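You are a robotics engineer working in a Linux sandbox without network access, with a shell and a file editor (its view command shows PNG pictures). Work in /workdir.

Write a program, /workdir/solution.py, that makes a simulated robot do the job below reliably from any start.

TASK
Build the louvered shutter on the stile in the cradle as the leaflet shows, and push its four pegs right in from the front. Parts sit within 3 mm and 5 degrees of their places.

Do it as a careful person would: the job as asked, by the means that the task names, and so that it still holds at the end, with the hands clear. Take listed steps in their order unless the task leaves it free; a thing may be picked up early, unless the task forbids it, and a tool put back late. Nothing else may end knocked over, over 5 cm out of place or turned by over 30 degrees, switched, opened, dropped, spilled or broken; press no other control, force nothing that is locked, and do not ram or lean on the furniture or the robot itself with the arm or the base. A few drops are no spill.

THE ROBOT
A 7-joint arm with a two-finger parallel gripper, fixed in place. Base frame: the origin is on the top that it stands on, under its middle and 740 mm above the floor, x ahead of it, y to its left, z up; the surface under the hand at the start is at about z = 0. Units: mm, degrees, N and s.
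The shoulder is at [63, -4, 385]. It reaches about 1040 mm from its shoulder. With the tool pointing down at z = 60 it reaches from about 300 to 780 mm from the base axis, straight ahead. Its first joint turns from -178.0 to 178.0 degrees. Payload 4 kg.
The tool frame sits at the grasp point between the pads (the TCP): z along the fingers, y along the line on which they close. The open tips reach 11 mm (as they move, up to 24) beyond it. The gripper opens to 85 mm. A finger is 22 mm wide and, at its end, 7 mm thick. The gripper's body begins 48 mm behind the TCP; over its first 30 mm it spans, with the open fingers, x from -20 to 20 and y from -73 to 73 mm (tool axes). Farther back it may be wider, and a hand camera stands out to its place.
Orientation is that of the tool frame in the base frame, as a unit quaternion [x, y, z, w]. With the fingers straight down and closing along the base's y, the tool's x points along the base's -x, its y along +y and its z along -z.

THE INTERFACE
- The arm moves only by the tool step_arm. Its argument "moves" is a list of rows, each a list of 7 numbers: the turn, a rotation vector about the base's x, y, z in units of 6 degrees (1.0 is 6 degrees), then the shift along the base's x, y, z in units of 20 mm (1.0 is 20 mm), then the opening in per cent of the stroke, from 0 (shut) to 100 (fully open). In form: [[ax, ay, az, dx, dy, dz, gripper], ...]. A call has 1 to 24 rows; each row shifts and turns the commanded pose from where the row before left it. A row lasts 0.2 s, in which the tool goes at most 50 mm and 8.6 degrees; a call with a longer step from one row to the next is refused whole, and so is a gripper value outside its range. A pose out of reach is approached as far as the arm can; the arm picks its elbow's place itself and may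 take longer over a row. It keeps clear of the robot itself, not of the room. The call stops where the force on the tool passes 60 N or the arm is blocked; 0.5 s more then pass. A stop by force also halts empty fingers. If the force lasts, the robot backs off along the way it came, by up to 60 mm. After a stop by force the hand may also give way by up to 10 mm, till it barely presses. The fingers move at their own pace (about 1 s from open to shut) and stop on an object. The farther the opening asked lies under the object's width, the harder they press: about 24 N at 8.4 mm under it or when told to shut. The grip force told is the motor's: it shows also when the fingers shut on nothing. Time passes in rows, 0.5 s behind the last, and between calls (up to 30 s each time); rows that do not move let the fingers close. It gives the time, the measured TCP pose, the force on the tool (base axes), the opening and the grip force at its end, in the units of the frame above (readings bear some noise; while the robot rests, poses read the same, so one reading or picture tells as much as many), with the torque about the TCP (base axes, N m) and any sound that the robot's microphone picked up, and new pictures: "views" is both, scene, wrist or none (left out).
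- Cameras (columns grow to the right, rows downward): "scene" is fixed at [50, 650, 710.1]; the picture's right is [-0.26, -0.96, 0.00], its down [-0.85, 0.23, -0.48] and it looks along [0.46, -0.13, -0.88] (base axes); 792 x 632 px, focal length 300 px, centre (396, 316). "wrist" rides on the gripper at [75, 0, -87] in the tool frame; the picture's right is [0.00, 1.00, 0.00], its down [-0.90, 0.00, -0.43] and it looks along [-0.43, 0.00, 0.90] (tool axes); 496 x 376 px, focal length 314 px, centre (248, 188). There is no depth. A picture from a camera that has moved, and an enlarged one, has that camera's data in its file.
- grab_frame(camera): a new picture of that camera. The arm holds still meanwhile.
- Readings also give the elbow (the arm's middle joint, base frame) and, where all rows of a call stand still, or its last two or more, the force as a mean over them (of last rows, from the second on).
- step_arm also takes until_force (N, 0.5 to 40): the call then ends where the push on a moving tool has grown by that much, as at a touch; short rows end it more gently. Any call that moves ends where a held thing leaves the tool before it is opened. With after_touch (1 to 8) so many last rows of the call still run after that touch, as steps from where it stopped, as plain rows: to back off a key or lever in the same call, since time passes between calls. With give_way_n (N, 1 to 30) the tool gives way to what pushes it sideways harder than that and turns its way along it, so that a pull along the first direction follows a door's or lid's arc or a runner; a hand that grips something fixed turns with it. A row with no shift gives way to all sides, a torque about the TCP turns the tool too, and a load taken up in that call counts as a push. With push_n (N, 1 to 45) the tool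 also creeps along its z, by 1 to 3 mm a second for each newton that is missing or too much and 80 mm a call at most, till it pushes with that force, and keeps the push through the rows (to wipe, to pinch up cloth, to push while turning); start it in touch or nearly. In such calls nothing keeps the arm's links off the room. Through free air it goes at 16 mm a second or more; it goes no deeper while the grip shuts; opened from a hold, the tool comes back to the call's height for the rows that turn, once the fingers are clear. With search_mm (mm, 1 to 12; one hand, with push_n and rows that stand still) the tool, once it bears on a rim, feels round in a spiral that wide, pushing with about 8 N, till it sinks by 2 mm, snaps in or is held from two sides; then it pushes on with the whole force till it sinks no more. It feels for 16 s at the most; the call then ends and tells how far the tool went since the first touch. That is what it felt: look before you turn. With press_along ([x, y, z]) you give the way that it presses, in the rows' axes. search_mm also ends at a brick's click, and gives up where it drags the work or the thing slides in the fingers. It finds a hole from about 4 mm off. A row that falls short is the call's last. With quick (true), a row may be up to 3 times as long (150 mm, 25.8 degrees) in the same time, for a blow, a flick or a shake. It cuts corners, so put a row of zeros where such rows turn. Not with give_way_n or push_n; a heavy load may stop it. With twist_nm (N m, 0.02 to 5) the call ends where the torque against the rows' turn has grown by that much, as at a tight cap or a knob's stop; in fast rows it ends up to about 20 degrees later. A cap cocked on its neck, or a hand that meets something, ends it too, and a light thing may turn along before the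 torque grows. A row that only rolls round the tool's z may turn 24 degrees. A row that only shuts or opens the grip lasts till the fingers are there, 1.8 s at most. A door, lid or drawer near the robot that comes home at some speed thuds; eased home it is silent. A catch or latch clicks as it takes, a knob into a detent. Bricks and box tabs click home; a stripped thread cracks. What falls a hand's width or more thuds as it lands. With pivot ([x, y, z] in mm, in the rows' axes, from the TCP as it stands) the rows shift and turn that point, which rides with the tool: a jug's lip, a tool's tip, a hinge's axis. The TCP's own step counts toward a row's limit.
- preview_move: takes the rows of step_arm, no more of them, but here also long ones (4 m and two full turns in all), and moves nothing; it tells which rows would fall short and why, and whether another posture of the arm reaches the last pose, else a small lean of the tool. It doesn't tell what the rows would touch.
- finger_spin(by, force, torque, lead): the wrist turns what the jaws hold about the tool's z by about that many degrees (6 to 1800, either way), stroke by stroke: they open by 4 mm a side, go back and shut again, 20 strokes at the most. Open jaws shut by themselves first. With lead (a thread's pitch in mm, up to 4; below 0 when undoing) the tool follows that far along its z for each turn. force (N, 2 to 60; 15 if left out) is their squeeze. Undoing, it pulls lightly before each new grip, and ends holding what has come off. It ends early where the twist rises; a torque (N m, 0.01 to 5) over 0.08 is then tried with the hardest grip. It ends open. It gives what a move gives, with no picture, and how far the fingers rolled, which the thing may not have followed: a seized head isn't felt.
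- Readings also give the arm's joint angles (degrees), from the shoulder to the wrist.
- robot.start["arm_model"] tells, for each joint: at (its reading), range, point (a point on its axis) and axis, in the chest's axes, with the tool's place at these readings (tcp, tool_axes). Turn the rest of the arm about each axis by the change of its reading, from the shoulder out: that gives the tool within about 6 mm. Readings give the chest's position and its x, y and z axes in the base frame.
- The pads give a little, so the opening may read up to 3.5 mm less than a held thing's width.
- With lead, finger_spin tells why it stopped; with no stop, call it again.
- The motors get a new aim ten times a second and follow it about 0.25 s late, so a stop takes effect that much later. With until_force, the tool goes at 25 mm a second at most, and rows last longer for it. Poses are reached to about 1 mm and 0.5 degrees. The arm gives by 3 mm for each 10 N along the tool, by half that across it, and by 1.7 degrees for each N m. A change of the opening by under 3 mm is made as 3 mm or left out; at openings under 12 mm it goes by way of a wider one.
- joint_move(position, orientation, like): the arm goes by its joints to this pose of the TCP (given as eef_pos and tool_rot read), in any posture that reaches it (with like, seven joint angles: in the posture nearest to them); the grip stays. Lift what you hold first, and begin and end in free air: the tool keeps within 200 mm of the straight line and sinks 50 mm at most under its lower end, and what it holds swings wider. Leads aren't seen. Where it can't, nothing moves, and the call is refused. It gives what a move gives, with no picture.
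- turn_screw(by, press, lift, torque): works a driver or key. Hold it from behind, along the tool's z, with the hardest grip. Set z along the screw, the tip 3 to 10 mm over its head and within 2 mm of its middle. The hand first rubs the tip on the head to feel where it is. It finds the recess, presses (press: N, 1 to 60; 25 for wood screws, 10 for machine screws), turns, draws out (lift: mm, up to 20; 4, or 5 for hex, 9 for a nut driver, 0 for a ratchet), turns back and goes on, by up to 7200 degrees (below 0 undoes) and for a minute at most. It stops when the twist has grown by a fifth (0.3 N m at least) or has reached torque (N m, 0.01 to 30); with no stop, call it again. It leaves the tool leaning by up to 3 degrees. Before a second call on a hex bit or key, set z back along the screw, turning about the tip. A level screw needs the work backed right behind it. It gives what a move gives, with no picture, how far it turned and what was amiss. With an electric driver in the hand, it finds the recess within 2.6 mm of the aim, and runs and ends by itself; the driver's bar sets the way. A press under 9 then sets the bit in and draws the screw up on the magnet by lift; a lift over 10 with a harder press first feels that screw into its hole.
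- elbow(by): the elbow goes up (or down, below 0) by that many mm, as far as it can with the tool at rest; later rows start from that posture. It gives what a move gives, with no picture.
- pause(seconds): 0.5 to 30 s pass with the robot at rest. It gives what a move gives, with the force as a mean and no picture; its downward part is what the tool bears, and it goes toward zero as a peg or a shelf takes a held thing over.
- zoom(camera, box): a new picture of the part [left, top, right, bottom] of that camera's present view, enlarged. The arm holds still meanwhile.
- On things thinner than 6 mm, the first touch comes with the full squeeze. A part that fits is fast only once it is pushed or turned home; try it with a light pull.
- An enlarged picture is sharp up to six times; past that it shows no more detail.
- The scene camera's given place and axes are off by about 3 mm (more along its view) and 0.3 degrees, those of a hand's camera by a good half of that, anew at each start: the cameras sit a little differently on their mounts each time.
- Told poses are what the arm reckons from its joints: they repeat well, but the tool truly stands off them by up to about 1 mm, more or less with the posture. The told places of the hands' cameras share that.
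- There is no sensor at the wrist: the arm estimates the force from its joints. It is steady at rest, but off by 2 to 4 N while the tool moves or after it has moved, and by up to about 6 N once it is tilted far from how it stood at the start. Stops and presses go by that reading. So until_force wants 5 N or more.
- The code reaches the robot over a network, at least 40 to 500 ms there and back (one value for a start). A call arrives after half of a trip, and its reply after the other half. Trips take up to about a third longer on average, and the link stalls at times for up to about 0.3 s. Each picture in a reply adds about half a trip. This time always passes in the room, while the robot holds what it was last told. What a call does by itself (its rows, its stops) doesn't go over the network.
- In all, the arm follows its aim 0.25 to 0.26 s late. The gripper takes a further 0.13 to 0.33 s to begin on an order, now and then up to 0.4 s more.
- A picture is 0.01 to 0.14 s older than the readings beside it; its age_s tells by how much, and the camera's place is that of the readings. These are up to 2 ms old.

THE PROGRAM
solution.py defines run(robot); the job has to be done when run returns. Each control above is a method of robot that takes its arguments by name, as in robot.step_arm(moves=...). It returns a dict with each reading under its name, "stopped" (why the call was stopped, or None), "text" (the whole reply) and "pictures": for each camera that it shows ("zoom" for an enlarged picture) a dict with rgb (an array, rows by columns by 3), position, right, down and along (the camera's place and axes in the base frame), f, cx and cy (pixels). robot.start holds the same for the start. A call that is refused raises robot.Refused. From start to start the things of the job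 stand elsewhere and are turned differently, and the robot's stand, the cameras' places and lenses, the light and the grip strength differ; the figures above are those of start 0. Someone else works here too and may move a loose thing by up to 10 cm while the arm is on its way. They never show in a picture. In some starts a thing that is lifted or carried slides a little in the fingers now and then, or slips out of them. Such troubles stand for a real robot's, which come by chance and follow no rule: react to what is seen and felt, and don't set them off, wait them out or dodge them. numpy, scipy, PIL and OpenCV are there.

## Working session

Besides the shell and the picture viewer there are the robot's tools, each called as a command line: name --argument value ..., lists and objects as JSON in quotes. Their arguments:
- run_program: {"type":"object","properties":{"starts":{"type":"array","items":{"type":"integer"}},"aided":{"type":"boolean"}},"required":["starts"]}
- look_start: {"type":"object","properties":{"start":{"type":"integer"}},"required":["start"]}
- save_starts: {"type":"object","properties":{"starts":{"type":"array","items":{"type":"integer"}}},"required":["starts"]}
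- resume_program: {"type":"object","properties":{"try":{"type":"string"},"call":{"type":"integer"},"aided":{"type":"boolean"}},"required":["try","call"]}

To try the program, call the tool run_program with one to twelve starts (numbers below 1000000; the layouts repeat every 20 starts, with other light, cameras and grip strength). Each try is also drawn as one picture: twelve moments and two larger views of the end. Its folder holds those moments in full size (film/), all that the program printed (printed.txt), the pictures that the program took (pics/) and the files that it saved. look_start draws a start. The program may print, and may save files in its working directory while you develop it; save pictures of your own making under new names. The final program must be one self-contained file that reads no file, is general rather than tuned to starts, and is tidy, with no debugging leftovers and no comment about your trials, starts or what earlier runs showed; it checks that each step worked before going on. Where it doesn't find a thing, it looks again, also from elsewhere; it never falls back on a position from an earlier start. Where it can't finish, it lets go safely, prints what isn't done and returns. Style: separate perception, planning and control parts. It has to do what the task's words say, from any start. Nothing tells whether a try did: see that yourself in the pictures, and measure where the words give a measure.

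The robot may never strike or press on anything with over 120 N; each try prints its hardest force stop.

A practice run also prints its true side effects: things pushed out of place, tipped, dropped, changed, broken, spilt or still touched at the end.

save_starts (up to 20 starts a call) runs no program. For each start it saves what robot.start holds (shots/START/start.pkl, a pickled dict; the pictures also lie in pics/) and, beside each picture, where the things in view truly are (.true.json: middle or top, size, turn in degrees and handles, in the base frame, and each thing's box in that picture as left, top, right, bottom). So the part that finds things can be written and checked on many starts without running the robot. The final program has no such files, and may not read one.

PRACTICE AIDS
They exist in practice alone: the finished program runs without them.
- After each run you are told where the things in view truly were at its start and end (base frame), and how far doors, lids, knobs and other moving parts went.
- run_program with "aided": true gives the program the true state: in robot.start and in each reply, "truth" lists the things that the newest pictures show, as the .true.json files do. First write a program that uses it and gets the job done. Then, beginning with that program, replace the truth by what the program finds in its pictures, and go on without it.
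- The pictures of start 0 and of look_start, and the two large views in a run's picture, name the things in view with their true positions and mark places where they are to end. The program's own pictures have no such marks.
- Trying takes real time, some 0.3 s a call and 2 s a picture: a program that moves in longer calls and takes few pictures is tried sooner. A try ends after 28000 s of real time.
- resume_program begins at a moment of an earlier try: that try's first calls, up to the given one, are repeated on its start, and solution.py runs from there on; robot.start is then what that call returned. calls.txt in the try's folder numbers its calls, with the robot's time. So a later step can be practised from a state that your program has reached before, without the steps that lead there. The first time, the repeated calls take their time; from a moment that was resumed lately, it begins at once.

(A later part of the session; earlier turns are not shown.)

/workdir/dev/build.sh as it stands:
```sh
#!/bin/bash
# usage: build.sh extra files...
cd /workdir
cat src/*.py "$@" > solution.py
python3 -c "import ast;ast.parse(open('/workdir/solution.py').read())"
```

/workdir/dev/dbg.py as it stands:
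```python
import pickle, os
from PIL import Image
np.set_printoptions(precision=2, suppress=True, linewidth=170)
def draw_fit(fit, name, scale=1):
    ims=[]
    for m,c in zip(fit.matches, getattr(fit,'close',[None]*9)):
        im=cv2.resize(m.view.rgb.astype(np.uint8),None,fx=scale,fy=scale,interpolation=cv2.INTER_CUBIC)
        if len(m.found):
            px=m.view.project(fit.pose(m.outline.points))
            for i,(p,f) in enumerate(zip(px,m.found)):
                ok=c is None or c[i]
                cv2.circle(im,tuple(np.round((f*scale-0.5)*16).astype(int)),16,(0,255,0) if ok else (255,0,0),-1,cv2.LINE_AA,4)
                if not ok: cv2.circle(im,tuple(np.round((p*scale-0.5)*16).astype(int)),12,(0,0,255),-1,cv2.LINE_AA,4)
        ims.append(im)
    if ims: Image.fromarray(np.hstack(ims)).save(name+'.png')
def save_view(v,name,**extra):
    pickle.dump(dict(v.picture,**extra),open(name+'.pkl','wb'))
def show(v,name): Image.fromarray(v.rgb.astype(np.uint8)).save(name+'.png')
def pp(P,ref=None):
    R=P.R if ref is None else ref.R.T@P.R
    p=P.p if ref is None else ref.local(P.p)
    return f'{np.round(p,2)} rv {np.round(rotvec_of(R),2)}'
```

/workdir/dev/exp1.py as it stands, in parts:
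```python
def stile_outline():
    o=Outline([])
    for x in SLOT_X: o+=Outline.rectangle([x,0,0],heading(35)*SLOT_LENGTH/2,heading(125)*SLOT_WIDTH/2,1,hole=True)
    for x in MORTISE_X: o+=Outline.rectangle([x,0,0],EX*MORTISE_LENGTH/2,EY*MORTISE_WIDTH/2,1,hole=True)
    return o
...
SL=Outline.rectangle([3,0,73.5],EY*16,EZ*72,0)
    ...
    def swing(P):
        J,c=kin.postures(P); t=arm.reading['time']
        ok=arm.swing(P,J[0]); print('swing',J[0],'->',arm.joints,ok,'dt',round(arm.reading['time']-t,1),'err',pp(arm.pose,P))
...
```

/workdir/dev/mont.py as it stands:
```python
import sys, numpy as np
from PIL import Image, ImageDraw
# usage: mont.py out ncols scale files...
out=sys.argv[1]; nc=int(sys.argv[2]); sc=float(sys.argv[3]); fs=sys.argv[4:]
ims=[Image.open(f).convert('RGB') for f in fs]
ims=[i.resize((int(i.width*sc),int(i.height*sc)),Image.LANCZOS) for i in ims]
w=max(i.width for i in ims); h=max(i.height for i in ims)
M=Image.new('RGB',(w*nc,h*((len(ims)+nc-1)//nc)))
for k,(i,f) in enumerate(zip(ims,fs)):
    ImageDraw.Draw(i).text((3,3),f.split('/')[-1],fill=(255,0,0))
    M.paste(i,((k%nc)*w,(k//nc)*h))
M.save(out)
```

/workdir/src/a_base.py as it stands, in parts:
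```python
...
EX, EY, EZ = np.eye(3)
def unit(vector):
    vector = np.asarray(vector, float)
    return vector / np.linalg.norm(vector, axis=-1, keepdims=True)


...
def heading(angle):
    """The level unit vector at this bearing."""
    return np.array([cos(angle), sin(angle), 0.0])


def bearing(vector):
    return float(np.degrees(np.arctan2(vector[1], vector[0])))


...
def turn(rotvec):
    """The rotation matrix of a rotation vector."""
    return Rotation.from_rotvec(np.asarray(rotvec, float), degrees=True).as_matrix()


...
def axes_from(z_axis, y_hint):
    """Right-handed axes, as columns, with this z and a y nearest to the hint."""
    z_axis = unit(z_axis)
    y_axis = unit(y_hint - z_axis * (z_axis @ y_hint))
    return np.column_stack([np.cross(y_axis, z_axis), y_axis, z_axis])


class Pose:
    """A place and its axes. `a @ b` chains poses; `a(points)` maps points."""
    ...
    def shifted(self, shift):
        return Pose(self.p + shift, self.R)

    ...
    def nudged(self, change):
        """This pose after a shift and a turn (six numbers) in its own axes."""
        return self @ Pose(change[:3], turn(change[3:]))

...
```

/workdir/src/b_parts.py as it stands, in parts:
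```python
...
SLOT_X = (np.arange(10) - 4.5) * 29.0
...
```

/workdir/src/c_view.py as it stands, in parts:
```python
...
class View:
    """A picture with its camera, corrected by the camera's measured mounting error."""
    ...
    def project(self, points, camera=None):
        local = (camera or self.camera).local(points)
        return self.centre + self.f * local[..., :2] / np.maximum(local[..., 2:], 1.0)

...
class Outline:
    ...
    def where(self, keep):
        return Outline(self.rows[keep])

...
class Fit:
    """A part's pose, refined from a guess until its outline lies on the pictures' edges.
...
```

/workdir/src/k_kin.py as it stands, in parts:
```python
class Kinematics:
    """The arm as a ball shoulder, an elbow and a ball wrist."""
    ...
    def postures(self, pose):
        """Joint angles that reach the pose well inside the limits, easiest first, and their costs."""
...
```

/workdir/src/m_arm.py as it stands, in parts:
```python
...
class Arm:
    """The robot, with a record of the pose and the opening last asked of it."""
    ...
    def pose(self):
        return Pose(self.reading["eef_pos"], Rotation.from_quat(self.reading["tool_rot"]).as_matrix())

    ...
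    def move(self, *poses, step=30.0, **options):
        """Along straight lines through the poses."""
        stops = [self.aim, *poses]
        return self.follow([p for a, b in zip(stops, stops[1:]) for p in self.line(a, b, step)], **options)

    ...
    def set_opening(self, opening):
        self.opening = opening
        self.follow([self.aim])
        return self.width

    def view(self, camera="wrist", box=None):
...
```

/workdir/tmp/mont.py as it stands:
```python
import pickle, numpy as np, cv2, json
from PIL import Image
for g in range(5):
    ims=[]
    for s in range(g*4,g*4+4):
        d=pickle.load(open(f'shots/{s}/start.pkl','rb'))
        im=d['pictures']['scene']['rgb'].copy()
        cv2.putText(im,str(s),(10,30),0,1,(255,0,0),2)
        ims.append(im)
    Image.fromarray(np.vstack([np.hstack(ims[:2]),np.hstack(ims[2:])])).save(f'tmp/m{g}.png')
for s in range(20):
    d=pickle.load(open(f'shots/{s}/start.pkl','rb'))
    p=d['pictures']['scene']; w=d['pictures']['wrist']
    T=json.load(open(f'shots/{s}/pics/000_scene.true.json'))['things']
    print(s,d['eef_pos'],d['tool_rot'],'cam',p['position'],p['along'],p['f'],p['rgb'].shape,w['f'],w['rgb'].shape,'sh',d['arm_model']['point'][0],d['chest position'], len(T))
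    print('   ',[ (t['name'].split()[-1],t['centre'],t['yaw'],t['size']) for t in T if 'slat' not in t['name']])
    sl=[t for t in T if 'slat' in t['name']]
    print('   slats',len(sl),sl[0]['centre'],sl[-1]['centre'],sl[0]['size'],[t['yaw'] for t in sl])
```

run_program --starts '[7]' --aided true

```text
start 7: the program ran to its end; ended at 146 s after 64 calls; force stops 0; side effects: none; picture: runs/010_start7/film.png
truly, at the start (base frame, mm): upper shutter stile middle [141.0, -212.0, 18.0], turned 159.0 degrees; tenoned shutter rail middle [272.0, 545.0, 15.0], turned 84.0 degrees; tenoned shutter rail middle [301.0, 649.0, 15.0], turned 85.0 degrees; louver slat middle [308.0, -90.0, 15.0], turned 93.0 degrees; louver slat middle [335.0, -30.0, 15.0], turned 84.0 degrees; louver slat middle [318.0, 30.0, 15.0], turned 90.0 degrees; louver slat middle [311.0, 100.0, 15.0], turned 90.0 degrees; louver slat middle [327.0, 153.0, 15.0], turned 88.0 degrees; louver slat middle [335.0, 219.0, 15.0], turned 90.0 degrees; louver slat middle [316.0, 269.0, 15.0], turned 91.0 degrees; louver slat middle [304.0, 322.0, 15.0], turned 86.0 degrees; louver slat middle [307.0, 387.0, 15.0], turned 94.0 degrees; louver slat middle [320.0, 462.0, 15.0], turned 83.0 degrees; square walnut peg middle [153.0, 473.0, 8.0], turned 103.0 degrees; square walnut peg middle [141.0, 539.0, 8.0], turned 87.0 degrees; square walnut peg middle [144.0, 607.0, 8.0], turned -40.0 degrees
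truly, at the end (base frame, mm): upper shutter stile middle [141.0, -212.0, 18.0], turned 159.0 degrees; tenoned shutter rail middle [272.0, 545.0, 15.0], turned 84.0 degrees; tenoned shutter rail middle [301.0, 649.0, 15.0], turned 85.0 degrees; louver slat middle [308.0, -90.0, 15.0], turned 93.0 degrees; louver slat middle [335.0, -30.0, 15.0], turned 84.0 degrees; louver slat middle [318.0, 30.0, 15.0], turned 90.0 degrees; louver slat middle [228.0, 214.0, 3.0], turned 2.0 degrees; louver slat middle [171.0, 190.0, 117.0], turned -55.0 degrees; louver slat middle [376.0, 217.0, 13.0], turned 84.0 degrees; louver slat middle [317.0, 269.0, 15.0], turned 89.0 degrees; louver slat middle [304.0, 322.0, 15.0], turned 86.0 degrees; louver slat middle [307.0, 387.0, 15.0], turned 94.0 degrees; louver slat middle [320.0, 462.0, 15.0], turned 83.0 degrees; square walnut peg middle [153.0, 473.0, 8.0], turned 103.0 degrees; square walnut peg middle [141.0, 539.0, 8.0], turned 87.0 degrees; square walnut peg middle [144.0, 607.0, 8.0], turned -40.0 degrees
63636363636
slat [0.61 3.68 0.99] rv [-0.09 -0.54  0.  ] 0.9125874125874126
stile [-0.34  2.91 -0.39] rv [ 0.    0.   -0.03] 0.7195121951219512
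tip [-1.02  0.14  3.04] rv [0.08 0.17 0.04]
down False stopped in row 3: the force on the tool changed by as much as was asked; the commanded pose now lies on the row's line, as far along as the tool got [-0.33  0.12  2.62] rv [0.04 0.06 0.05] [-1.2  0.6 -2.7]
released [4.16 0.47 4.58] rv [0.34 2.19 0.04] 0.2159090909090909
swing [  5.35  61.62 -17.1   66.4   -3.88 105.26 157.73] -> [  3.8  62.8 -20.4  65.7  -1.9 105.3 155.7] True dt 9.3 err [ 0.16 -0.37  0.06] rv [-0.07  0.18  0.16]
at [ 0.42  0.13 -0.1 ] rv [-0.07  0.02  0.16] [-0.4 -1.4 -2.2]
grip 32.0 27.0
swing [ 50.04  18.69   0.   103.33  -8.38  92.04 -12.71] -> [ 50.5  18.7   0.8 103.3  -8.3  92.  -12.1] True dt 10.3 err [0.68 0.31 0.27] rv [-0.15  0.12 -0.29]
slat [-4.4   5.15  0.81] rv [ 0.59  1.6  -0.  ] 0.8977272727272727
slat [-4.41  5.21  0.68] rv [ 0.61  1.5  -0.  ] 0.926056338028169
stile [-0.3   2.85 -0.63] rv [ 0.    0.   -0.04] 0.7517482517482518
tip [0.39 4.38 3.29] rv [ 0.97 -0.06 -0.36]
down False stopped in row 3: the force on the tool changed by as much as was asked; the commanded pose now lies on the row's line, as far along as the tool got [0.7  1.68 2.3 ] rv [ 0.41 -0.26 -0.34] [-0.2 -1.1 -1.5]
released [2.77 0.95 2.88] rv [ 1.61 -1.15 -0.15] 0.8863636363636364
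swing [ 13.11  65.3  -16.55  57.06  -7.59 109.21 153.52] -> [ 12.4  66.2 -18.5  56.3  -6.2 109.3 152.3] True dt 9.2 err [-0.16  0.    0.11] rv [0.1  0.03 0.31]
at [-0.1   0.    0.56] rv [-0.    0.03  0.26] [-0.9 -2.7 -3.3]
grip 32.0 26.9
swing [ 52.45  21.35   0.    99.38  -9.98  93.03 -15.01] -> [ 53.8  21.6   2.1  99.2 -10.3  93.4 -13.9] True dt 9.5 err [ 0.51 -0.42 -0.03] rv [-0.09 -0.21 -0.24]
slat [-1.2  -1.1  -1.29] rv [-0.89  1.52  0.  ] 0.23295454545454544
slat [-1.33 -1.36 -1.49] rv [-1.05  1.39  0.  ] 0.14878892733564014
stile [-0.98  2.45 -0.47] rv [ 0.    0.   -0.01] 0.922360248447205
tip [-0.91  0.    2.51] rv [-0.04  0.28  0.2 ]
down True None [-1.21  0.09 -9.39] rv [-0.04  0.28  0.2 ] [-2.3 -0.7 -1.3]
released [-1.95 -0.69 -6.04] rv [ 1.08 -2.39  0.1 ] 0.2840909090909091
swing [ 45.94   8.27   0.   127.85  -9.21  51.24 -39.7 ] -> [ 46.    8.5   0.6 127.7  -9.3  51.5 -39. ] True dt 2.6 err [0.19 0.3  0.48] rv [-0.11 -0.21  0.01]
[{'name': 'louver slat', 'centre': [171.0, 190.0, 117.0], 'size': [32.0, 6.0, 147.0], 'yaw': -55.0, 'tilt': 6, 'foot_top_z': [42.0, 192.0]}]
```

```bash
cd /workdir; cat $(ls -d runs/* | tail -1)/printed.txt | head -5
```

```text
swing [ 49.31  24.18   0.   122.95 -11.81  40.03 -39.78] -> [ 48.9  24.2  -0.1 122.9 -11.8  40.1 -39.3] True dt 9.9 err [ 0.28  0.   -0.15] rv [ 0.09 -0.1  -0.24]
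stile [164.41 213.52  52.67] rv [ 0.    0.   90.19] 1.0
swing [ -3.16  60.48 -26.08  73.03   4.87 103.1  156.88] -> [ -3.9  61.8 -28.1  72.2   6.3 103.3 155.6] True dt 11.0 err [-0.14  0.   -0.02] rv [0.2  0.03 0.11]
at [-0.33 -0.1   0.23] rv [0.2  0.03 0.11] [-0.6 -2.3 -6. ]
grip 32.0 26.6
```

```bash
cd /workdir/runs/010_start7; python3 ../../dev/mont.py ../../tmp/a.png 3 1 h0.png a0.png b0.png h1.png a1.png c1.png h2.png a2.png b2.png c2.png top.png
```

```text
(no output)
```

View /workdir/tmp/a.png

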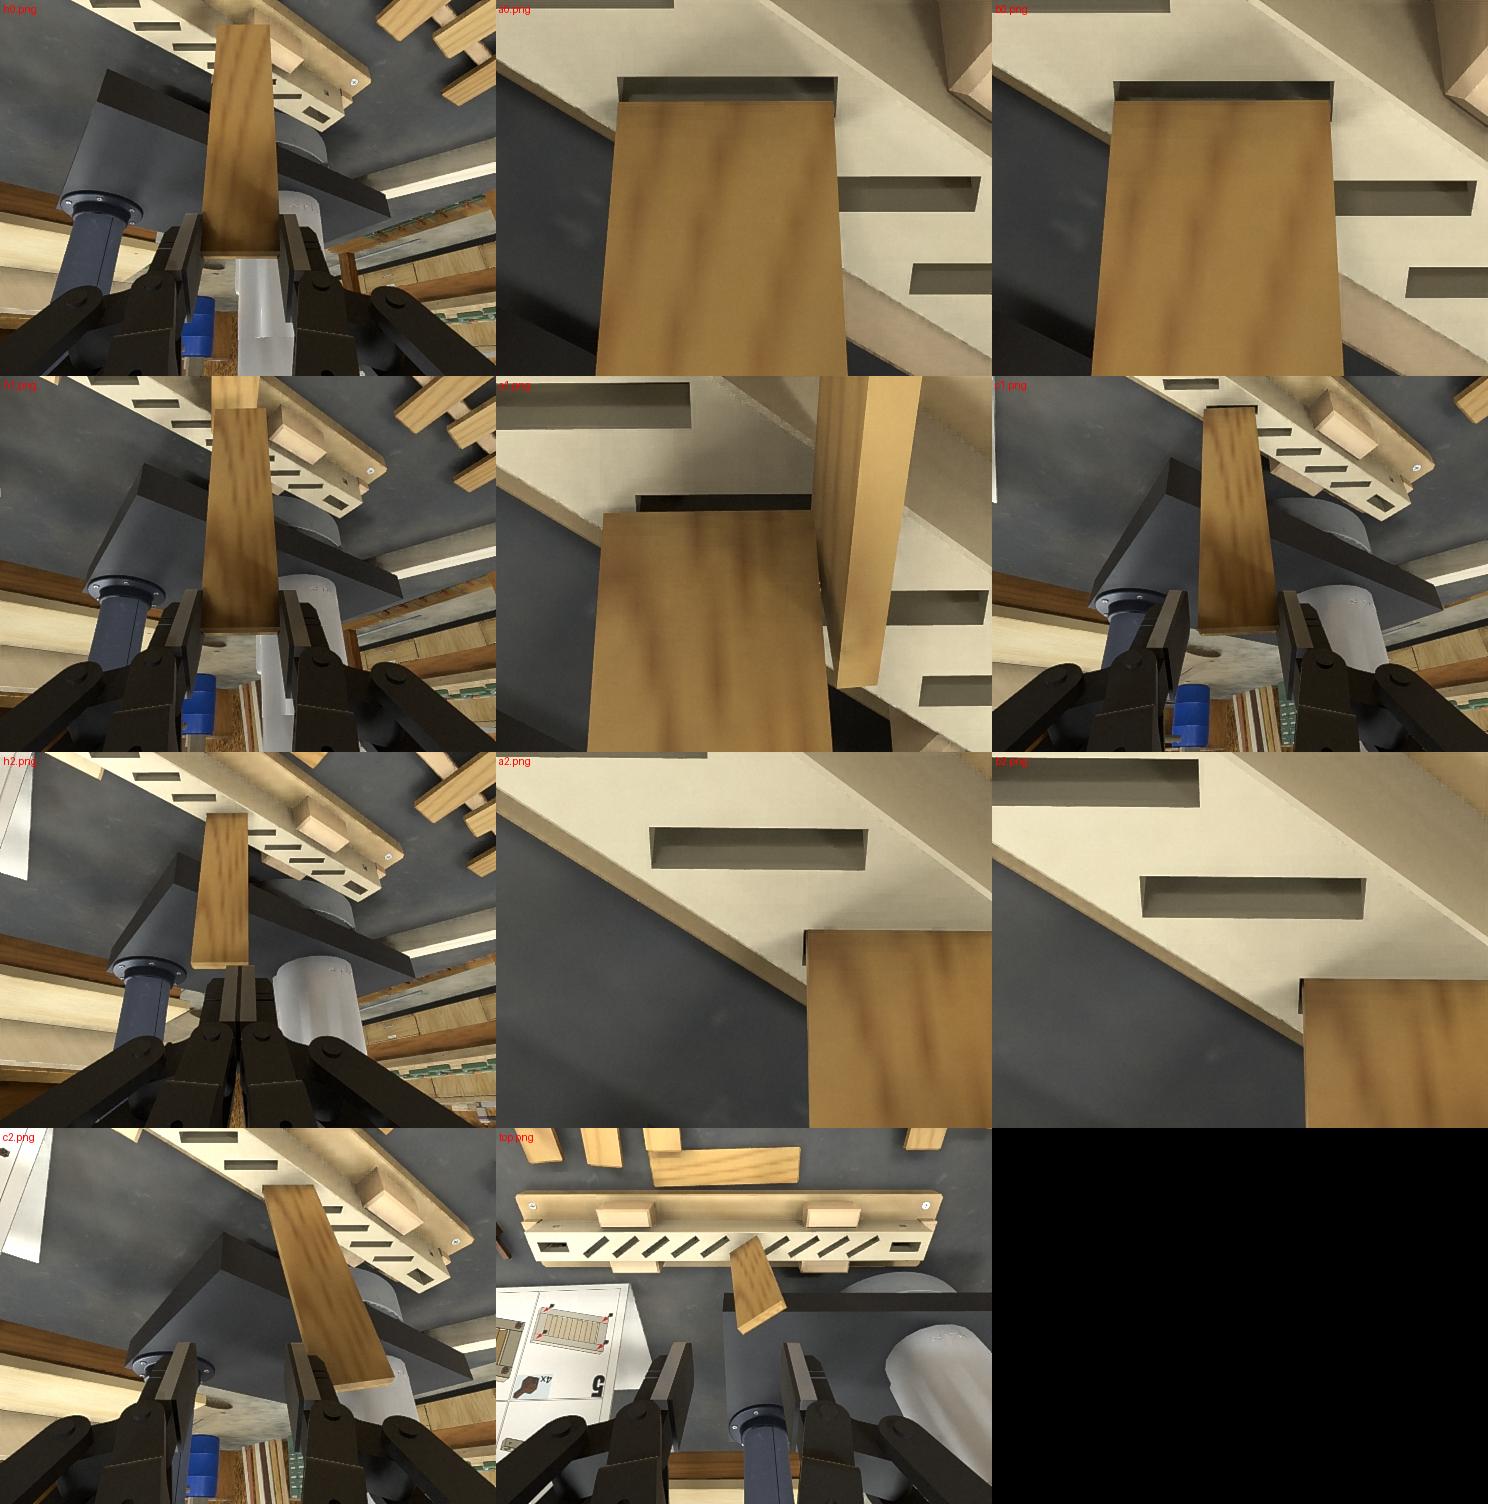

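```bash
cd /workdir; cat >> dev/dbg.py <<'E'
def load_pic(path):
    import json
    d=json.load(open(path[:-4]+'.json')); d={k:(np.array(v) if isinstance(v,list) else v) for k,v in d.items()}
    d['rgb']=np.array(Image.open(path).convert('RGB')); return d
E
cat > dev/env.py <<'E'
import glob,sys,time
for f in sorted(glob.glob('/workdir/src/*.py'))+['/workdir/dev/dbg.py']: exec(compile(open(f).read(),f,'exec'))
E
ls runs/010_start7/pics | grep png | tr '\n' ' '; cat > tmp/t.py <<'E'
exec(open('dev/env.py').read()); exec(open('dev/exp1.py').read())
pics=sorted(glob.glob('runs/010_start7/pics/*wrist.png'))
for p,guess in ((pics[-3],[0,0,0,0,0,0]),(pics[-2],[0,0,0,5,0,0])):
    v=View(load_pic(p)); f=Fit([v],stile_outline(),Pose([164.4,212,52.6],turn(EZ*90)),[3,3,3,0,0,1]); print(p,pp(f.pose),f.support)
    slot=f.pose@Pose([SLOT_X[4],0,0],turn(EZ*(35-90)))
    o=SL.where(SL.points[:,2]>12)
    for a in (-4,0,4):
      for b in (-4,0,4):
        fs=Fit([v],o,slot.nudged([0,0,-10.5,b,a,0]),[1,1,2,4,4,0],reaches=(6,3,1)); 
        if fs.support>0.7: print(pp(fs.pose,slot),fs.support)
E
python3 tmp/t.py; grep -n . runs/010_start7/printed.txt | head -14
```

```text
000_scene.png 000_wrist.png 003_wrist.png 016_wrist.png 017_zoom.png 021_zoom.png 023_zoom.png 025_wrist.png 040_wrist.png 041_zoom.png 045_zoom.png 047_zoom.png 049_wrist.png 064_wrist.png 065_zoom.png 068_zoom.png 071_zoom.png 073_wrist.png 078_wrist.png 079_zoom.png 080_scene.png runs/010_start7/pics/064_wrist.png [161.96 212.53  52.2 ] rv [ 0.    0.   90.17] 0.922360248447205
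[ 1.4  -0.4  -1.75] rv [ 0.09  3.12 -0.11] 0.8733333333333333
[ 1.09 -0.41 -7.09] rv [0.09 3.2  0.  ] 0.94
[ 1.08 -0.41 -7.1 ] rv [ 0.09  3.19 -0.11] 0.94
[ 1.09 -0.41 -7.08] rv [ 0.09  3.2  -0.  ] 0.94
[ 1.09 -0.41 -7.09] rv [ 0.09  3.19 -0.11] 0.94
[ 1.1  -0.41 -7.07] rv [ 0.09  3.21 -0.  ] 0.94
[ 1.02 -0.41 -8.73] rv [0.1  3.25 0.11] 0.9933333333333333
runs/010_start7/pics/073_wrist.png [162.57 212.89  52.35] rv [ 0.    0.   90.19] 0.8618421052631579
[ 4.84  3.42 -6.77] rv [ 8.27  3.77 -0.16] 0.9066666666666666
1:swing [ 49.31  24.18   0.   122.95 -11.81  40.03 -39.78] -> [ 48.9  24.2  -0.1 122.9 -11.8  40.1 -39.3] True dt 9.9 err [ 0.28  0.   -0.15] rv [ 0.09 -0.1  -0.24]
2:stile [164.41 213.52  52.67] rv [ 0.    0.   90.19] 1.0
3:swing [ -3.16  60.48 -26.08  73.03   4.87 103.1  156.88] -> [ -3.9  61.8 -28.1  72.2   6.3 103.3 155.6] True dt 11.0 err [-0.14  0.   -0.02] rv [0.2  0.03 0.11]
4:at [-0.33 -0.1   0.23] rv [0.2  0.03 0.11] [-0.6 -2.3 -6. ]
5:grip 32.0 26.6
6:swing [ 47.06  16.    -0.   107.26  -6.97  91.09 -10.02] -> [ 47.1  16.    0.5 107.2  -7.   91.2  -9.6] True dt 10.1 err [ 0.09 -0.27  0.02] rv [ 0.08 -0.12 -0.05]
7:slat [0.66 3.6  1.11] rv [-0.1  -0.44 -0.  ] 0.8636363636363636
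8:slat [0.61 3.68 0.99] rv [-0.09 -0.54  0.  ] 0.9125874125874126
9:stile [-0.34  2.91 -0.39] rv [ 0.    0.   -0.03] 0.7195121951219512
10:tip [-1.02  0.14  3.04] rv [0.08 0.17 0.04]
11:down False stopped in row 3: the force on the tool changed by as much as was asked; the commanded pose now lies on the row's line, as far along as the tool got [-0.33  0.12  2.62] rv [0.04 0.06 0.05] [-1.2  0.6 -2.7]
12:released [4.16 0.47 4.58] rv [0.34 2.19 0.04] 0.2159090909090909
13:swing [  5.35  61.62 -17.1   66.4   -3.88 105.26 157.73] -> [  3.8  62.8 -20.4  65.7  -1.9 105.3 155.7] True dt 9.3 err [ 0.16 -0.37  0.06] rv [-0.07  0.18  0.16]
14:at [ 0.42  0.13 -0.1 ] rv [-0.07  0.02  0.16] [-0.4 -1.4 -2.2]
```

```bash
cd /workdir; cat > dev/exp2.py <<'E'
import time
def run(robot):
    t0=time.time()
    arm=Arm(robot); kin=Kinematics(robot.start)
    cam=View(robot.start['pictures']['scene'])
    b=bearing(cam.camera.p-kin.shoulder); b=float(np.clip(b,-60,60))
    P=Pose(kin.shoulder*[1,1,0]+heading(b)*480+EZ*330,axes_from(-EZ,heading(b-90)))
    J,c=kin.postures(P); arm.swing(P,J[0]); print('swing',arm.reading['time'],time.time()-t0)
    arm.set_opening(36)
    for k in range(2):
        sight=unit((cam.camera.p-P.p)*[1,1,0])
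        y=np.cross(EZ,sight) if k==0 else sight
        if y@arm.aim.y<0: y=-y
        tgt=Pose(P.p,axes_from(-EZ,y)); arm.move(tgt)
        u=cam.project(arm.pose([0,0,-60])); h=cam.f*130/np.linalg.norm(cam.camera.p-P.p)
        t1=time.time(); v=arm.view('scene',[max(0,u[0]-h*1.25),max(0,u[1]-h),min(792,u[0]+h*1.25),min(632,u[1]+h)]); print('zoom',time.time()-t1)
        save_view(v,f'g{k}',tcp=arm.pose.p,R=arm.pose.R); show(v,f'g{k}')
    t1=time.time(); v=arm.view(); print('wrist',time.time()-t1)
    t1=time.time(); s1=arm.reading['time']; robot.pause(seconds=20); print('pause20',time.time()-t1)
    t1=time.time(); arm.move(arm.aim.shifted(EZ*-100),step=5); print('20 rows',time.time()-t1)
    t1=time.time(); arm.move(arm.aim.shifted(EZ*5),step=5); print('1 row',time.time()-t1)
    print('total',time.time()-t0,arm.reading['time'], 'wall',time.time()%10000)
E
dev/build.sh dev/dbg.py dev/exp2.py
```

```text
(no output)
```

run_program --starts '[1,3,9,12,17,19]'

```text
start 1: the program ran to its end; ended at 44 s after 10 calls; force stops 0; side effects: none; picture: runs/011_start1/film.png
truly, at the start (base frame, mm): upper shutter stile middle [10.0, -273.0, 18.0], turned 128.0 degrees; tenoned shutter rail middle [694.0, 165.0, 15.0], turned 40.0 degrees; tenoned shutter rail middle [751.0, 241.0, 15.0], turned 53.0 degrees; louver slat middle [227.0, -310.0, 15.0], turned 45.0 degrees; louver slat middle [269.0, -239.0, 15.0], turned 46.0 degrees; louver slat middle [317.0, -204.0, 15.0], turned 45.0 degrees; louver slat middle [340.0, -150.0, 15.0], turned 45.0 degrees; louver slat middle [411.0, -132.0, 15.0], turned 43.0 degrees; louver slat middle [448.0, -83.0, 15.0], turned 45.0 degrees; louver slat middle [479.0, -32.0, 15.0], turned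 46.0 degrees; louver slat middle [540.0, -2.0, 15.0], turned 42.0 degrees; louver slat middle [572.0, 47.0, 15.0], turned 42.0 degrees; louver slat middle [641.0, 107.0, 15.0], turned 51.0 degrees; square walnut peg middle [548.0, 203.0, 8.0], turned -145.0 degrees; square walnut peg middle [547.0, 300.0, 8.0], turned 25.0 degrees; square walnut peg middle [605.0, 267.0, 8.0], turned 39.0 degrees
truly, at the end (base frame, mm): upper shutter stile middle [10.0, -273.0, 18.0], turned 128.0 degrees; louver slat middle [227.0, -310.0, 15.0], turned 45.0 degrees; louver slat middle [269.0, -239.0, 15.0], turned 46.0 degrees; louver slat middle [317.0, -204.0, 15.0], turned 45.0 degrees; louver slat middle [340.0, -150.0, 15.0], turned 45.0 degrees; louver slat middle [411.0, -132.0, 15.0], turned 43.0 degrees; louver slat middle [448.0, -83.0, 15.0], turned 45.0 degrees; louver slat middle [479.0, -32.0, 15.0], turned 46.0 degrees; square walnut peg middle [548.0, 203.0, 8.0], turned -145.0 degrees; square walnut peg middle [547.0, 300.0, 8.0], turned 25.0 degrees; square walnut peg middle [591.0, 408.0, 8.0], turned 72.0 degrees
swing 7.9 5.8569605350494385
zoom 1.5763216018676758
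zoom 2.011462926864624
wrist 0.9639554023742676
pause20 13.868013620376587
20 rows 4.18729567527771
1 row 0.6797022819519043
total 37.075403690338135 43.6 wall 6750.495919942856

start 3: the program ran to its end; ended at 46 s after 10 calls; force stops 0; side effects: none; picture: runs/011_start3/film.png
truly, at the start (base frame, mm): upper shutter stile middle [178.0, -327.0, 18.0], turned 125.0 degrees; tenoned shutter rail middle [766.0, 123.0, 15.0], turned 53.0 degrees; tenoned shutter rail middle [856.0, 204.0, 15.0], turned 37.0 degrees; louver slat middle [323.0, -341.0, 15.0], turned 40.0 degrees; louver slat middle [331.0, -231.0, 12.0], turned 39.0 degrees; louver slat middle [435.0, -255.0, 15.0], turned 44.0 degrees; louver slat middle [466.0, -182.0, 15.0], turned 46.0 degrees; louver slat middle [508.0, -154.0, 15.0], turned 44.0 degrees; louver slat middle [536.0, -110.0, 15.0], turned 45.0 degrees; louver slat middle [593.0, -77.0, 15.0], turned 37.0 degrees; louver slat middle [637.0, -24.0, 15.0], turned 49.0 degrees; louver slat middle [690.0, 7.0, 15.0], turned 48.0 degrees; louver slat middle [706.0, 68.0, 15.0], turned 43.0 degrees; square walnut peg middle [635.0, 197.0, 8.0], turned 51.0 degrees; square walnut peg middle [580.0, 289.0, 8.0], turned 87.0 degrees; square walnut peg middle [649.0, 326.0, 8.0], turned 45.0 degrees
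truly, at the end (base frame, mm): upper shutter stile middle [178.0, -327.0, 18.0], turned 125.0 degrees; tenoned shutter rail middle [766.0, 123.0, 15.0], turned 53.0 degrees; tenoned shutter rail middle [856.0, 204.0, 15.0], turned 37.0 degrees; louver slat middle [323.0, -341.0, 15.0], turned 40.0 degrees; louver slat middle [331.0, -231.0, 12.0], turned 39.0 degrees; louver slat middle [435.0, -255.0, 15.0], turned 44.0 degrees; louver slat middle [466.0, -182.0, 15.0], turned 46.0 degrees; louver slat middle [508.0, -154.0, 15.0], turned 44.0 degrees; louver slat middle [536.0, -110.0, 15.0], turned 45.0 degrees; louver slat middle [593.0, -77.0, 15.0], turned 37.0 degrees; louver slat middle [637.0, -24.0, 15.0], turned 49.0 degrees; louver slat middle [690.0, 7.0, 15.0], turned 48.0 degrees; louver slat middle [706.0, 68.0, 15.0], turned 43.0 degrees; square walnut peg middle [635.0, 197.0, 8.0], turned 51.0 degrees; square walnut peg middle [580.0, 289.0, 8.0], turned 87.0 degrees; square walnut peg middle [649.0, 326.0, 8.0], turned 45.0 degrees
swing 7.9 5.777417421340942
zoom 2.0849123001098633
zoom 1.3867573738098145
wrist 1.271005392074585
pause20 13.875412464141846
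20 rows 4.675308465957642
1 row 0.9914608001708984
total 38.78367781639099 45.9 wall 6752.503603219986

start 9: the program ran to its end; ended at 42 s after 10 calls; force stops 0; side effects: none; picture: runs/011_start9/film.png
truly, at the start (base frame, mm): upper shutter stile middle [289.0, -178.0, 18.0], turned -178.0 degrees; tenoned shutter rail middle [436.0, 596.0, 15.0], turned 96.0 degrees; tenoned shutter rail middle [474.0, 707.0, 15.0], turned 101.0 degrees; louver slat middle [437.0, -105.0, 3.0], turned 85.0 degrees; louver slat middle [405.0, 9.0, 13.0], turned 96.0 degrees; louver slat middle [450.0, 84.0, 15.0], turned 85.0 degrees; louver slat middle [453.0, 145.0, 15.0], turned 94.0 degrees; louver slat middle [453.0, 203.0, 15.0], turned 90.0 degrees; louver slat middle [459.0, 265.0, 15.0], turned 85.0 degrees; louver slat middle [468.0, 320.0, 15.0], turned 89.0 degrees; louver slat middle [472.0, 379.0, 15.0], turned 94.0 degrees; louver slat middle [480.0, 433.0, 15.0], turned 91.0 degrees; louver slat middle [455.0, 494.0, 15.0], turned 89.0 degrees; square walnut peg middle [214.0, 399.0, 8.0], turned 122.0 degrees; square walnut peg middle [264.0, 546.0, 8.0], turned 95.0 degrees; square walnut peg middle [312.0, 707.0, 8.0], turned 60.0 degrees
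truly, at the end (base frame, mm): upper shutter stile middle [289.0, -178.0, 18.0], turned -178.0 degrees; tenoned shutter rail middle [436.0, 596.0, 15.0], turned 96.0 degrees; tenoned shutter rail middle [474.0, 707.0, 15.0], turned 101.0 degrees; louver slat middle [437.0, -105.0, 3.0], turned 85.0 degrees; louver slat middle [405.0, 9.0, 13.0], turned 96.0 degrees; louver slat middle [450.0, 84.0, 15.0], turned 85.0 degrees; louver slat middle [453.0, 145.0, 15.0], turned 94.0 degrees; louver slat middle [453.0, 203.0, 15.0], turned 90.0 degrees; louver slat middle [459.0, 265.0, 15.0], turned 85.0 degrees; louver slat middle [468.0, 320.0, 15.0], turned 89.0 degrees; louver slat middle [472.0, 379.0, 15.0], turned 94.0 degrees; louver slat middle [480.0, 433.0, 15.0], turned 91.0 degrees; louver slat middle [455.0, 494.0, 15.0], turned 89.0 degrees; square walnut peg middle [214.0, 399.0, 8.0], turned 122.0 degrees; square walnut peg middle [264.0, 546.0, 8.0], turned 95.0 degrees; square walnut peg middle [312.0, 707.0, 8.0], turned 60.0 degrees
swing 7.7 5.7748425006866455
zoom 1.3902993202209473
zoom 1.7467167377471924
wrist 1.0296409130096436
pause20 11.599388122558594
20 rows 3.908283233642578
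1 row 0.5359423160552979
total 32.97323513031006 42.3 wall 6769.360687017441

start 12: the program ran to its end; ended at 43 s after 10 calls; force stops 0; side effects: none; picture: runs/011_start12/film.png
truly, at the start (base frame, mm): upper shutter stile middle [314.0, -104.0, 18.0], turned -158.0 degrees; tenoned shutter rail middle [462.0, 698.0, 15.0], turned 83.0 degrees; tenoned shutter rail middle [446.0, 785.0, 15.0], turned 80.0 degrees; louver slat middle [351.0, 29.0, 9.0], turned 95.0 degrees; louver slat middle [463.0, 111.0, 15.0], turned 92.0 degrees; louver slat middle [462.0, 179.0, 15.0], turned 90.0 degrees; louver slat middle [453.0, 238.0, 15.0], turned 87.0 degrees; louver slat middle [447.0, 294.0, 15.0], turned 92.0 degrees; louver slat middle [452.0, 362.0, 15.0], turned 94.0 degrees; louver slat middle [464.0, 417.0, 15.0], turned 90.0 degrees; louver slat middle [446.0, 480.0, 15.0], turned 88.0 degrees; louver slat middle [482.0, 540.0, 15.0], turned 87.0 degrees; louver slat middle [463.0, 602.0, 15.0], turned 92.0 degrees; square walnut peg middle [226.0, 530.0, 8.0], turned -27.0 degrees; square walnut peg middle [341.0, 588.0, 8.0], turned 97.0 degrees; square walnut peg middle [251.0, 652.0, 8.0], turned 101.0 degrees
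truly, at the end (base frame, mm): upper shutter stile middle [314.0, -104.0, 18.0], turned -158.0 degrees; tenoned shutter rail middle [462.0, 698.0, 15.0], turned 83.0 degrees; tenoned shutter rail middle [446.0, 785.0, 15.0], turned 80.0 degrees; louver slat middle [351.0, 29.0, 9.0], turned 95.0 degrees; louver slat middle [463.0, 111.0, 15.0], turned 92.0 degrees; louver slat middle [462.0, 179.0, 15.0], turned 90.0 degrees; louver slat middle [453.0, 238.0, 15.0], turned 87.0 degrees; louver slat middle [447.0, 294.0, 15.0], turned 92.0 degrees; louver slat middle [452.0, 362.0, 15.0], turned 94.0 degrees; louver slat middle [464.0, 417.0, 15.0], turned 90.0 degrees; louver slat middle [446.0, 480.0, 15.0], turned 88.0 degrees; louver slat middle [482.0, 540.0, 15.0], turned 87.0 degrees; louver slat middle [463.0, 602.0, 15.0], turned 92.0 degrees; square walnut peg middle [226.0, 530.0, 8.0], turned -27.0 degrees; square walnut peg middle [341.0, 588.0, 8.0], turned 97.0 degrees; square walnut peg middle [251.0, 652.0, 8.0], turned 101.0 degrees
swing 7.1 5.090701103210449
zoom 1.4293980598449707
zoom 2.0193896293640137
wrist 1.0871410369873047
pause20 11.641463994979858
20 rows 3.600048542022705
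1 row 0.6680209636688232
total 33.6154625415802 43.3 wall 6771.906924962997

start 17: the program ran to its end; ended at 43 s after 10 calls; force stops 0; side effects: none; picture: runs/011_start17/film.png
truly, at the start (base frame, mm): upper shutter stile middle [15.0, -238.0, 18.0], turned 130.0 degrees; tenoned shutter rail middle [675.0, 101.0, 15.0], turned 31.0 degrees; tenoned shutter rail middle [770.0, 199.0, 15.0], turned 50.0 degrees; louver slat middle [249.0, -371.0, 15.0], turned 43.0 degrees; louver slat middle [283.0, -327.0, 15.0], turned 42.0 degrees; louver slat middle [301.0, -258.0, 15.0], turned 47.0 degrees; louver slat middle [374.0, -241.0, 15.0], turned 44.0 degrees; louver slat middle [383.0, -176.0, 15.0], turned 44.0 degrees; louver slat middle [449.0, -147.0, 15.0], turned 41.0 degrees; louver slat middle [486.0, -105.0, 15.0], turned 43.0 degrees; louver slat middle [530.0, -53.0, 15.0], turned 43.0 degrees; louver slat middle [581.0, -21.0, 15.0], turned 46.0 degrees; louver slat middle [627.0, 23.0, 15.0], turned 48.0 degrees; square walnut peg middle [480.0, 201.0, 8.0], turned -150.0 degrees; square walnut peg middle [569.0, 189.0, 8.0], turned 61.0 degrees; square walnut peg middle [534.0, 119.0, 8.0], turned 105.0 degrees
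truly, at the end (base frame, mm): upper shutter stile middle [15.0, -238.0, 18.0], turned 130.0 degrees; tenoned shutter rail middle [675.0, 101.0, 15.0], turned 31.0 degrees; tenoned shutter rail middle [770.0, 199.0, 15.0], turned 50.0 degrees; louver slat middle [249.0, -371.0, 15.0], turned 43.0 degrees; louver slat middle [283.0, -327.0, 15.0], turned 42.0 degrees; louver slat middle [301.0, -258.0, 15.0], turned 47.0 degrees; louver slat middle [374.0, -241.0, 15.0], turned 44.0 degrees; louver slat middle [383.0, -176.0, 15.0], turned 44.0 degrees; louver slat middle [449.0, -147.0, 15.0], turned 41.0 degrees; louver slat middle [486.0, -105.0, 15.0], turned 43.0 degrees; louver slat middle [530.0, -53.0, 15.0], turned 43.0 degrees; louver slat middle [581.0, -21.0, 15.0], turned 46.0 degrees; louver slat middle [627.0, 23.0, 15.0], turned 48.0 degrees; square walnut peg middle [480.0, 201.0, 8.0], turned -150.0 degrees; square walnut peg middle [569.0, 189.0, 8.0], turned 61.0 degrees; square walnut peg middle [534.0, 119.0, 8.0], turned 105.0 degrees
swing 7.8 5.725240230560303
zoom 1.4441652297973633
zoom 1.933274507522583
wrist 0.9411242008209229
pause20 14.87885332107544
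20 rows 4.162527322769165
1 row 0.8851046562194824
total 38.10382342338562 42.9 wall 6751.723704814911

start 19: the program ran to its end; ended at 42 s after 10 calls; force stops 0; side effects: none; picture: runs/011_start19/film.png
truly, at the start (base frame, mm): upper shutter stile middle [48.0, -283.0, 18.0], turned 139.0 degrees; tenoned shutter rail middle [728.0, 118.0, 15.0], turned 44.0 degrees; tenoned shutter rail middle [786.0, 206.0, 15.0], turned 71.0 degrees; louver slat middle [254.0, -338.0, 15.0], turned 52.0 degrees; louver slat middle [316.0, -297.0, 15.0], turned 41.0 degrees; louver slat middle [342.0, -243.0, 15.0], turned 46.0 degrees; louver slat middle [380.0, -187.0, 15.0], turned 38.0 degrees; louver slat middle [444.0, -170.0, 15.0], turned 44.0 degrees; louver slat middle [467.0, -108.0, 15.0], turned 48.0 degrees; louver slat middle [511.0, -75.0, 15.0], turned 44.0 degrees; louver slat middle [561.0, -32.0, 15.0], turned 43.0 degrees; louver slat middle [596.0, 22.0, 15.0], turned 40.0 degrees; louver slat middle [683.0, 68.0, 15.0], turned 54.0 degrees; square walnut peg middle [567.0, 206.0, 8.0], turned 28.0 degrees; square walnut peg middle [451.0, 218.0, 8.0], turned 28.0 degrees; square walnut peg middle [614.0, 277.0, 8.0], turned 66.0 degrees
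truly, at the end (base frame, mm): upper shutter stile middle [48.0, -283.0, 18.0], turned 139.0 degrees; tenoned shutter rail middle [728.0, 118.0, 15.0], turned 44.0 degrees; tenoned shutter rail middle [786.0, 206.0, 15.0], turned 71.0 degrees; louver slat middle [254.0, -338.0, 15.0], turned 52.0 degrees; louver slat middle [316.0, -297.0, 15.0], turned 41.0 degrees; louver slat middle [342.0, -243.0, 15.0], turned 46.0 degrees; louver slat middle [380.0, -187.0, 15.0], turned 38.0 degrees; louver slat middle [444.0, -170.0, 15.0], turned 44.0 degrees; louver slat middle [467.0, -108.0, 15.0], turned 48.0 degrees; louver slat middle [511.0, -75.0, 15.0], turned 44.0 degrees; louver slat middle [561.0, -32.0, 15.0], turned 43.0 degrees; louver slat middle [596.0, 22.0, 15.0], turned 40.0 degrees; louver slat middle [683.0, 68.0, 15.0], turned 54.0 degrees; square walnut peg middle [567.0, 206.0, 8.0], turned 28.0 degrees; square walnut peg middle [451.0, 218.0, 8.0], turned 28.0 degrees; square walnut peg middle [614.0, 277.0, 8.0], turned 66.0 degrees
swing 7.5 5.526214361190796
zoom 1.41642427444458
zoom 1.814812421798706
wrist 1.0841190814971924
pause20 13.845682144165039
20 rows 4.319296598434448
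1 row 0.7064404487609863
total 36.15967345237732 42.4 wall 6749.817875862122
```

```bash
cd /workdir; ls; ls src dev runs; wc -l src/*.py dev/*.py; cat dev/build.sh
```

```text
dev
pics
runs
shots
solution.py
src
start0
tmp
dev:
build.sh
dbg.py
env.py
exp1.py
exp2.py
kin0.py
lib0.py
mont.py
rect.py

runs:
002_start1
003_start8
004_start0
005_start8
006_start16
007_start16
008_start7
009_start0
010_start7
011_start1
011_start12
011_start17
011_start19
011_start3
011_start9

src:
a_base.py
b_parts.py
c_view.py
k_kin.py
m_arm.py
  103 src/a_base.py
   10 src/b_parts.py
  162 src/c_view.py
   64 src/k_kin.py
   79 src/m_arm.py
   26 dev/dbg.py
    2 dev/env.py
   50 dev/exp1.py
   22 dev/exp2.py
   40 dev/kin0.py
   52 dev/lib0.py
   12 dev/mont.py
   25 dev/rect.py
  647 total
#!/bin/bash
# usage: build.sh extra files...
cd /workdir
cat src/*.py "$@" > solution.py
python3 -c "import ast;ast.parse(open('/workdir/solution.py').read())"
```

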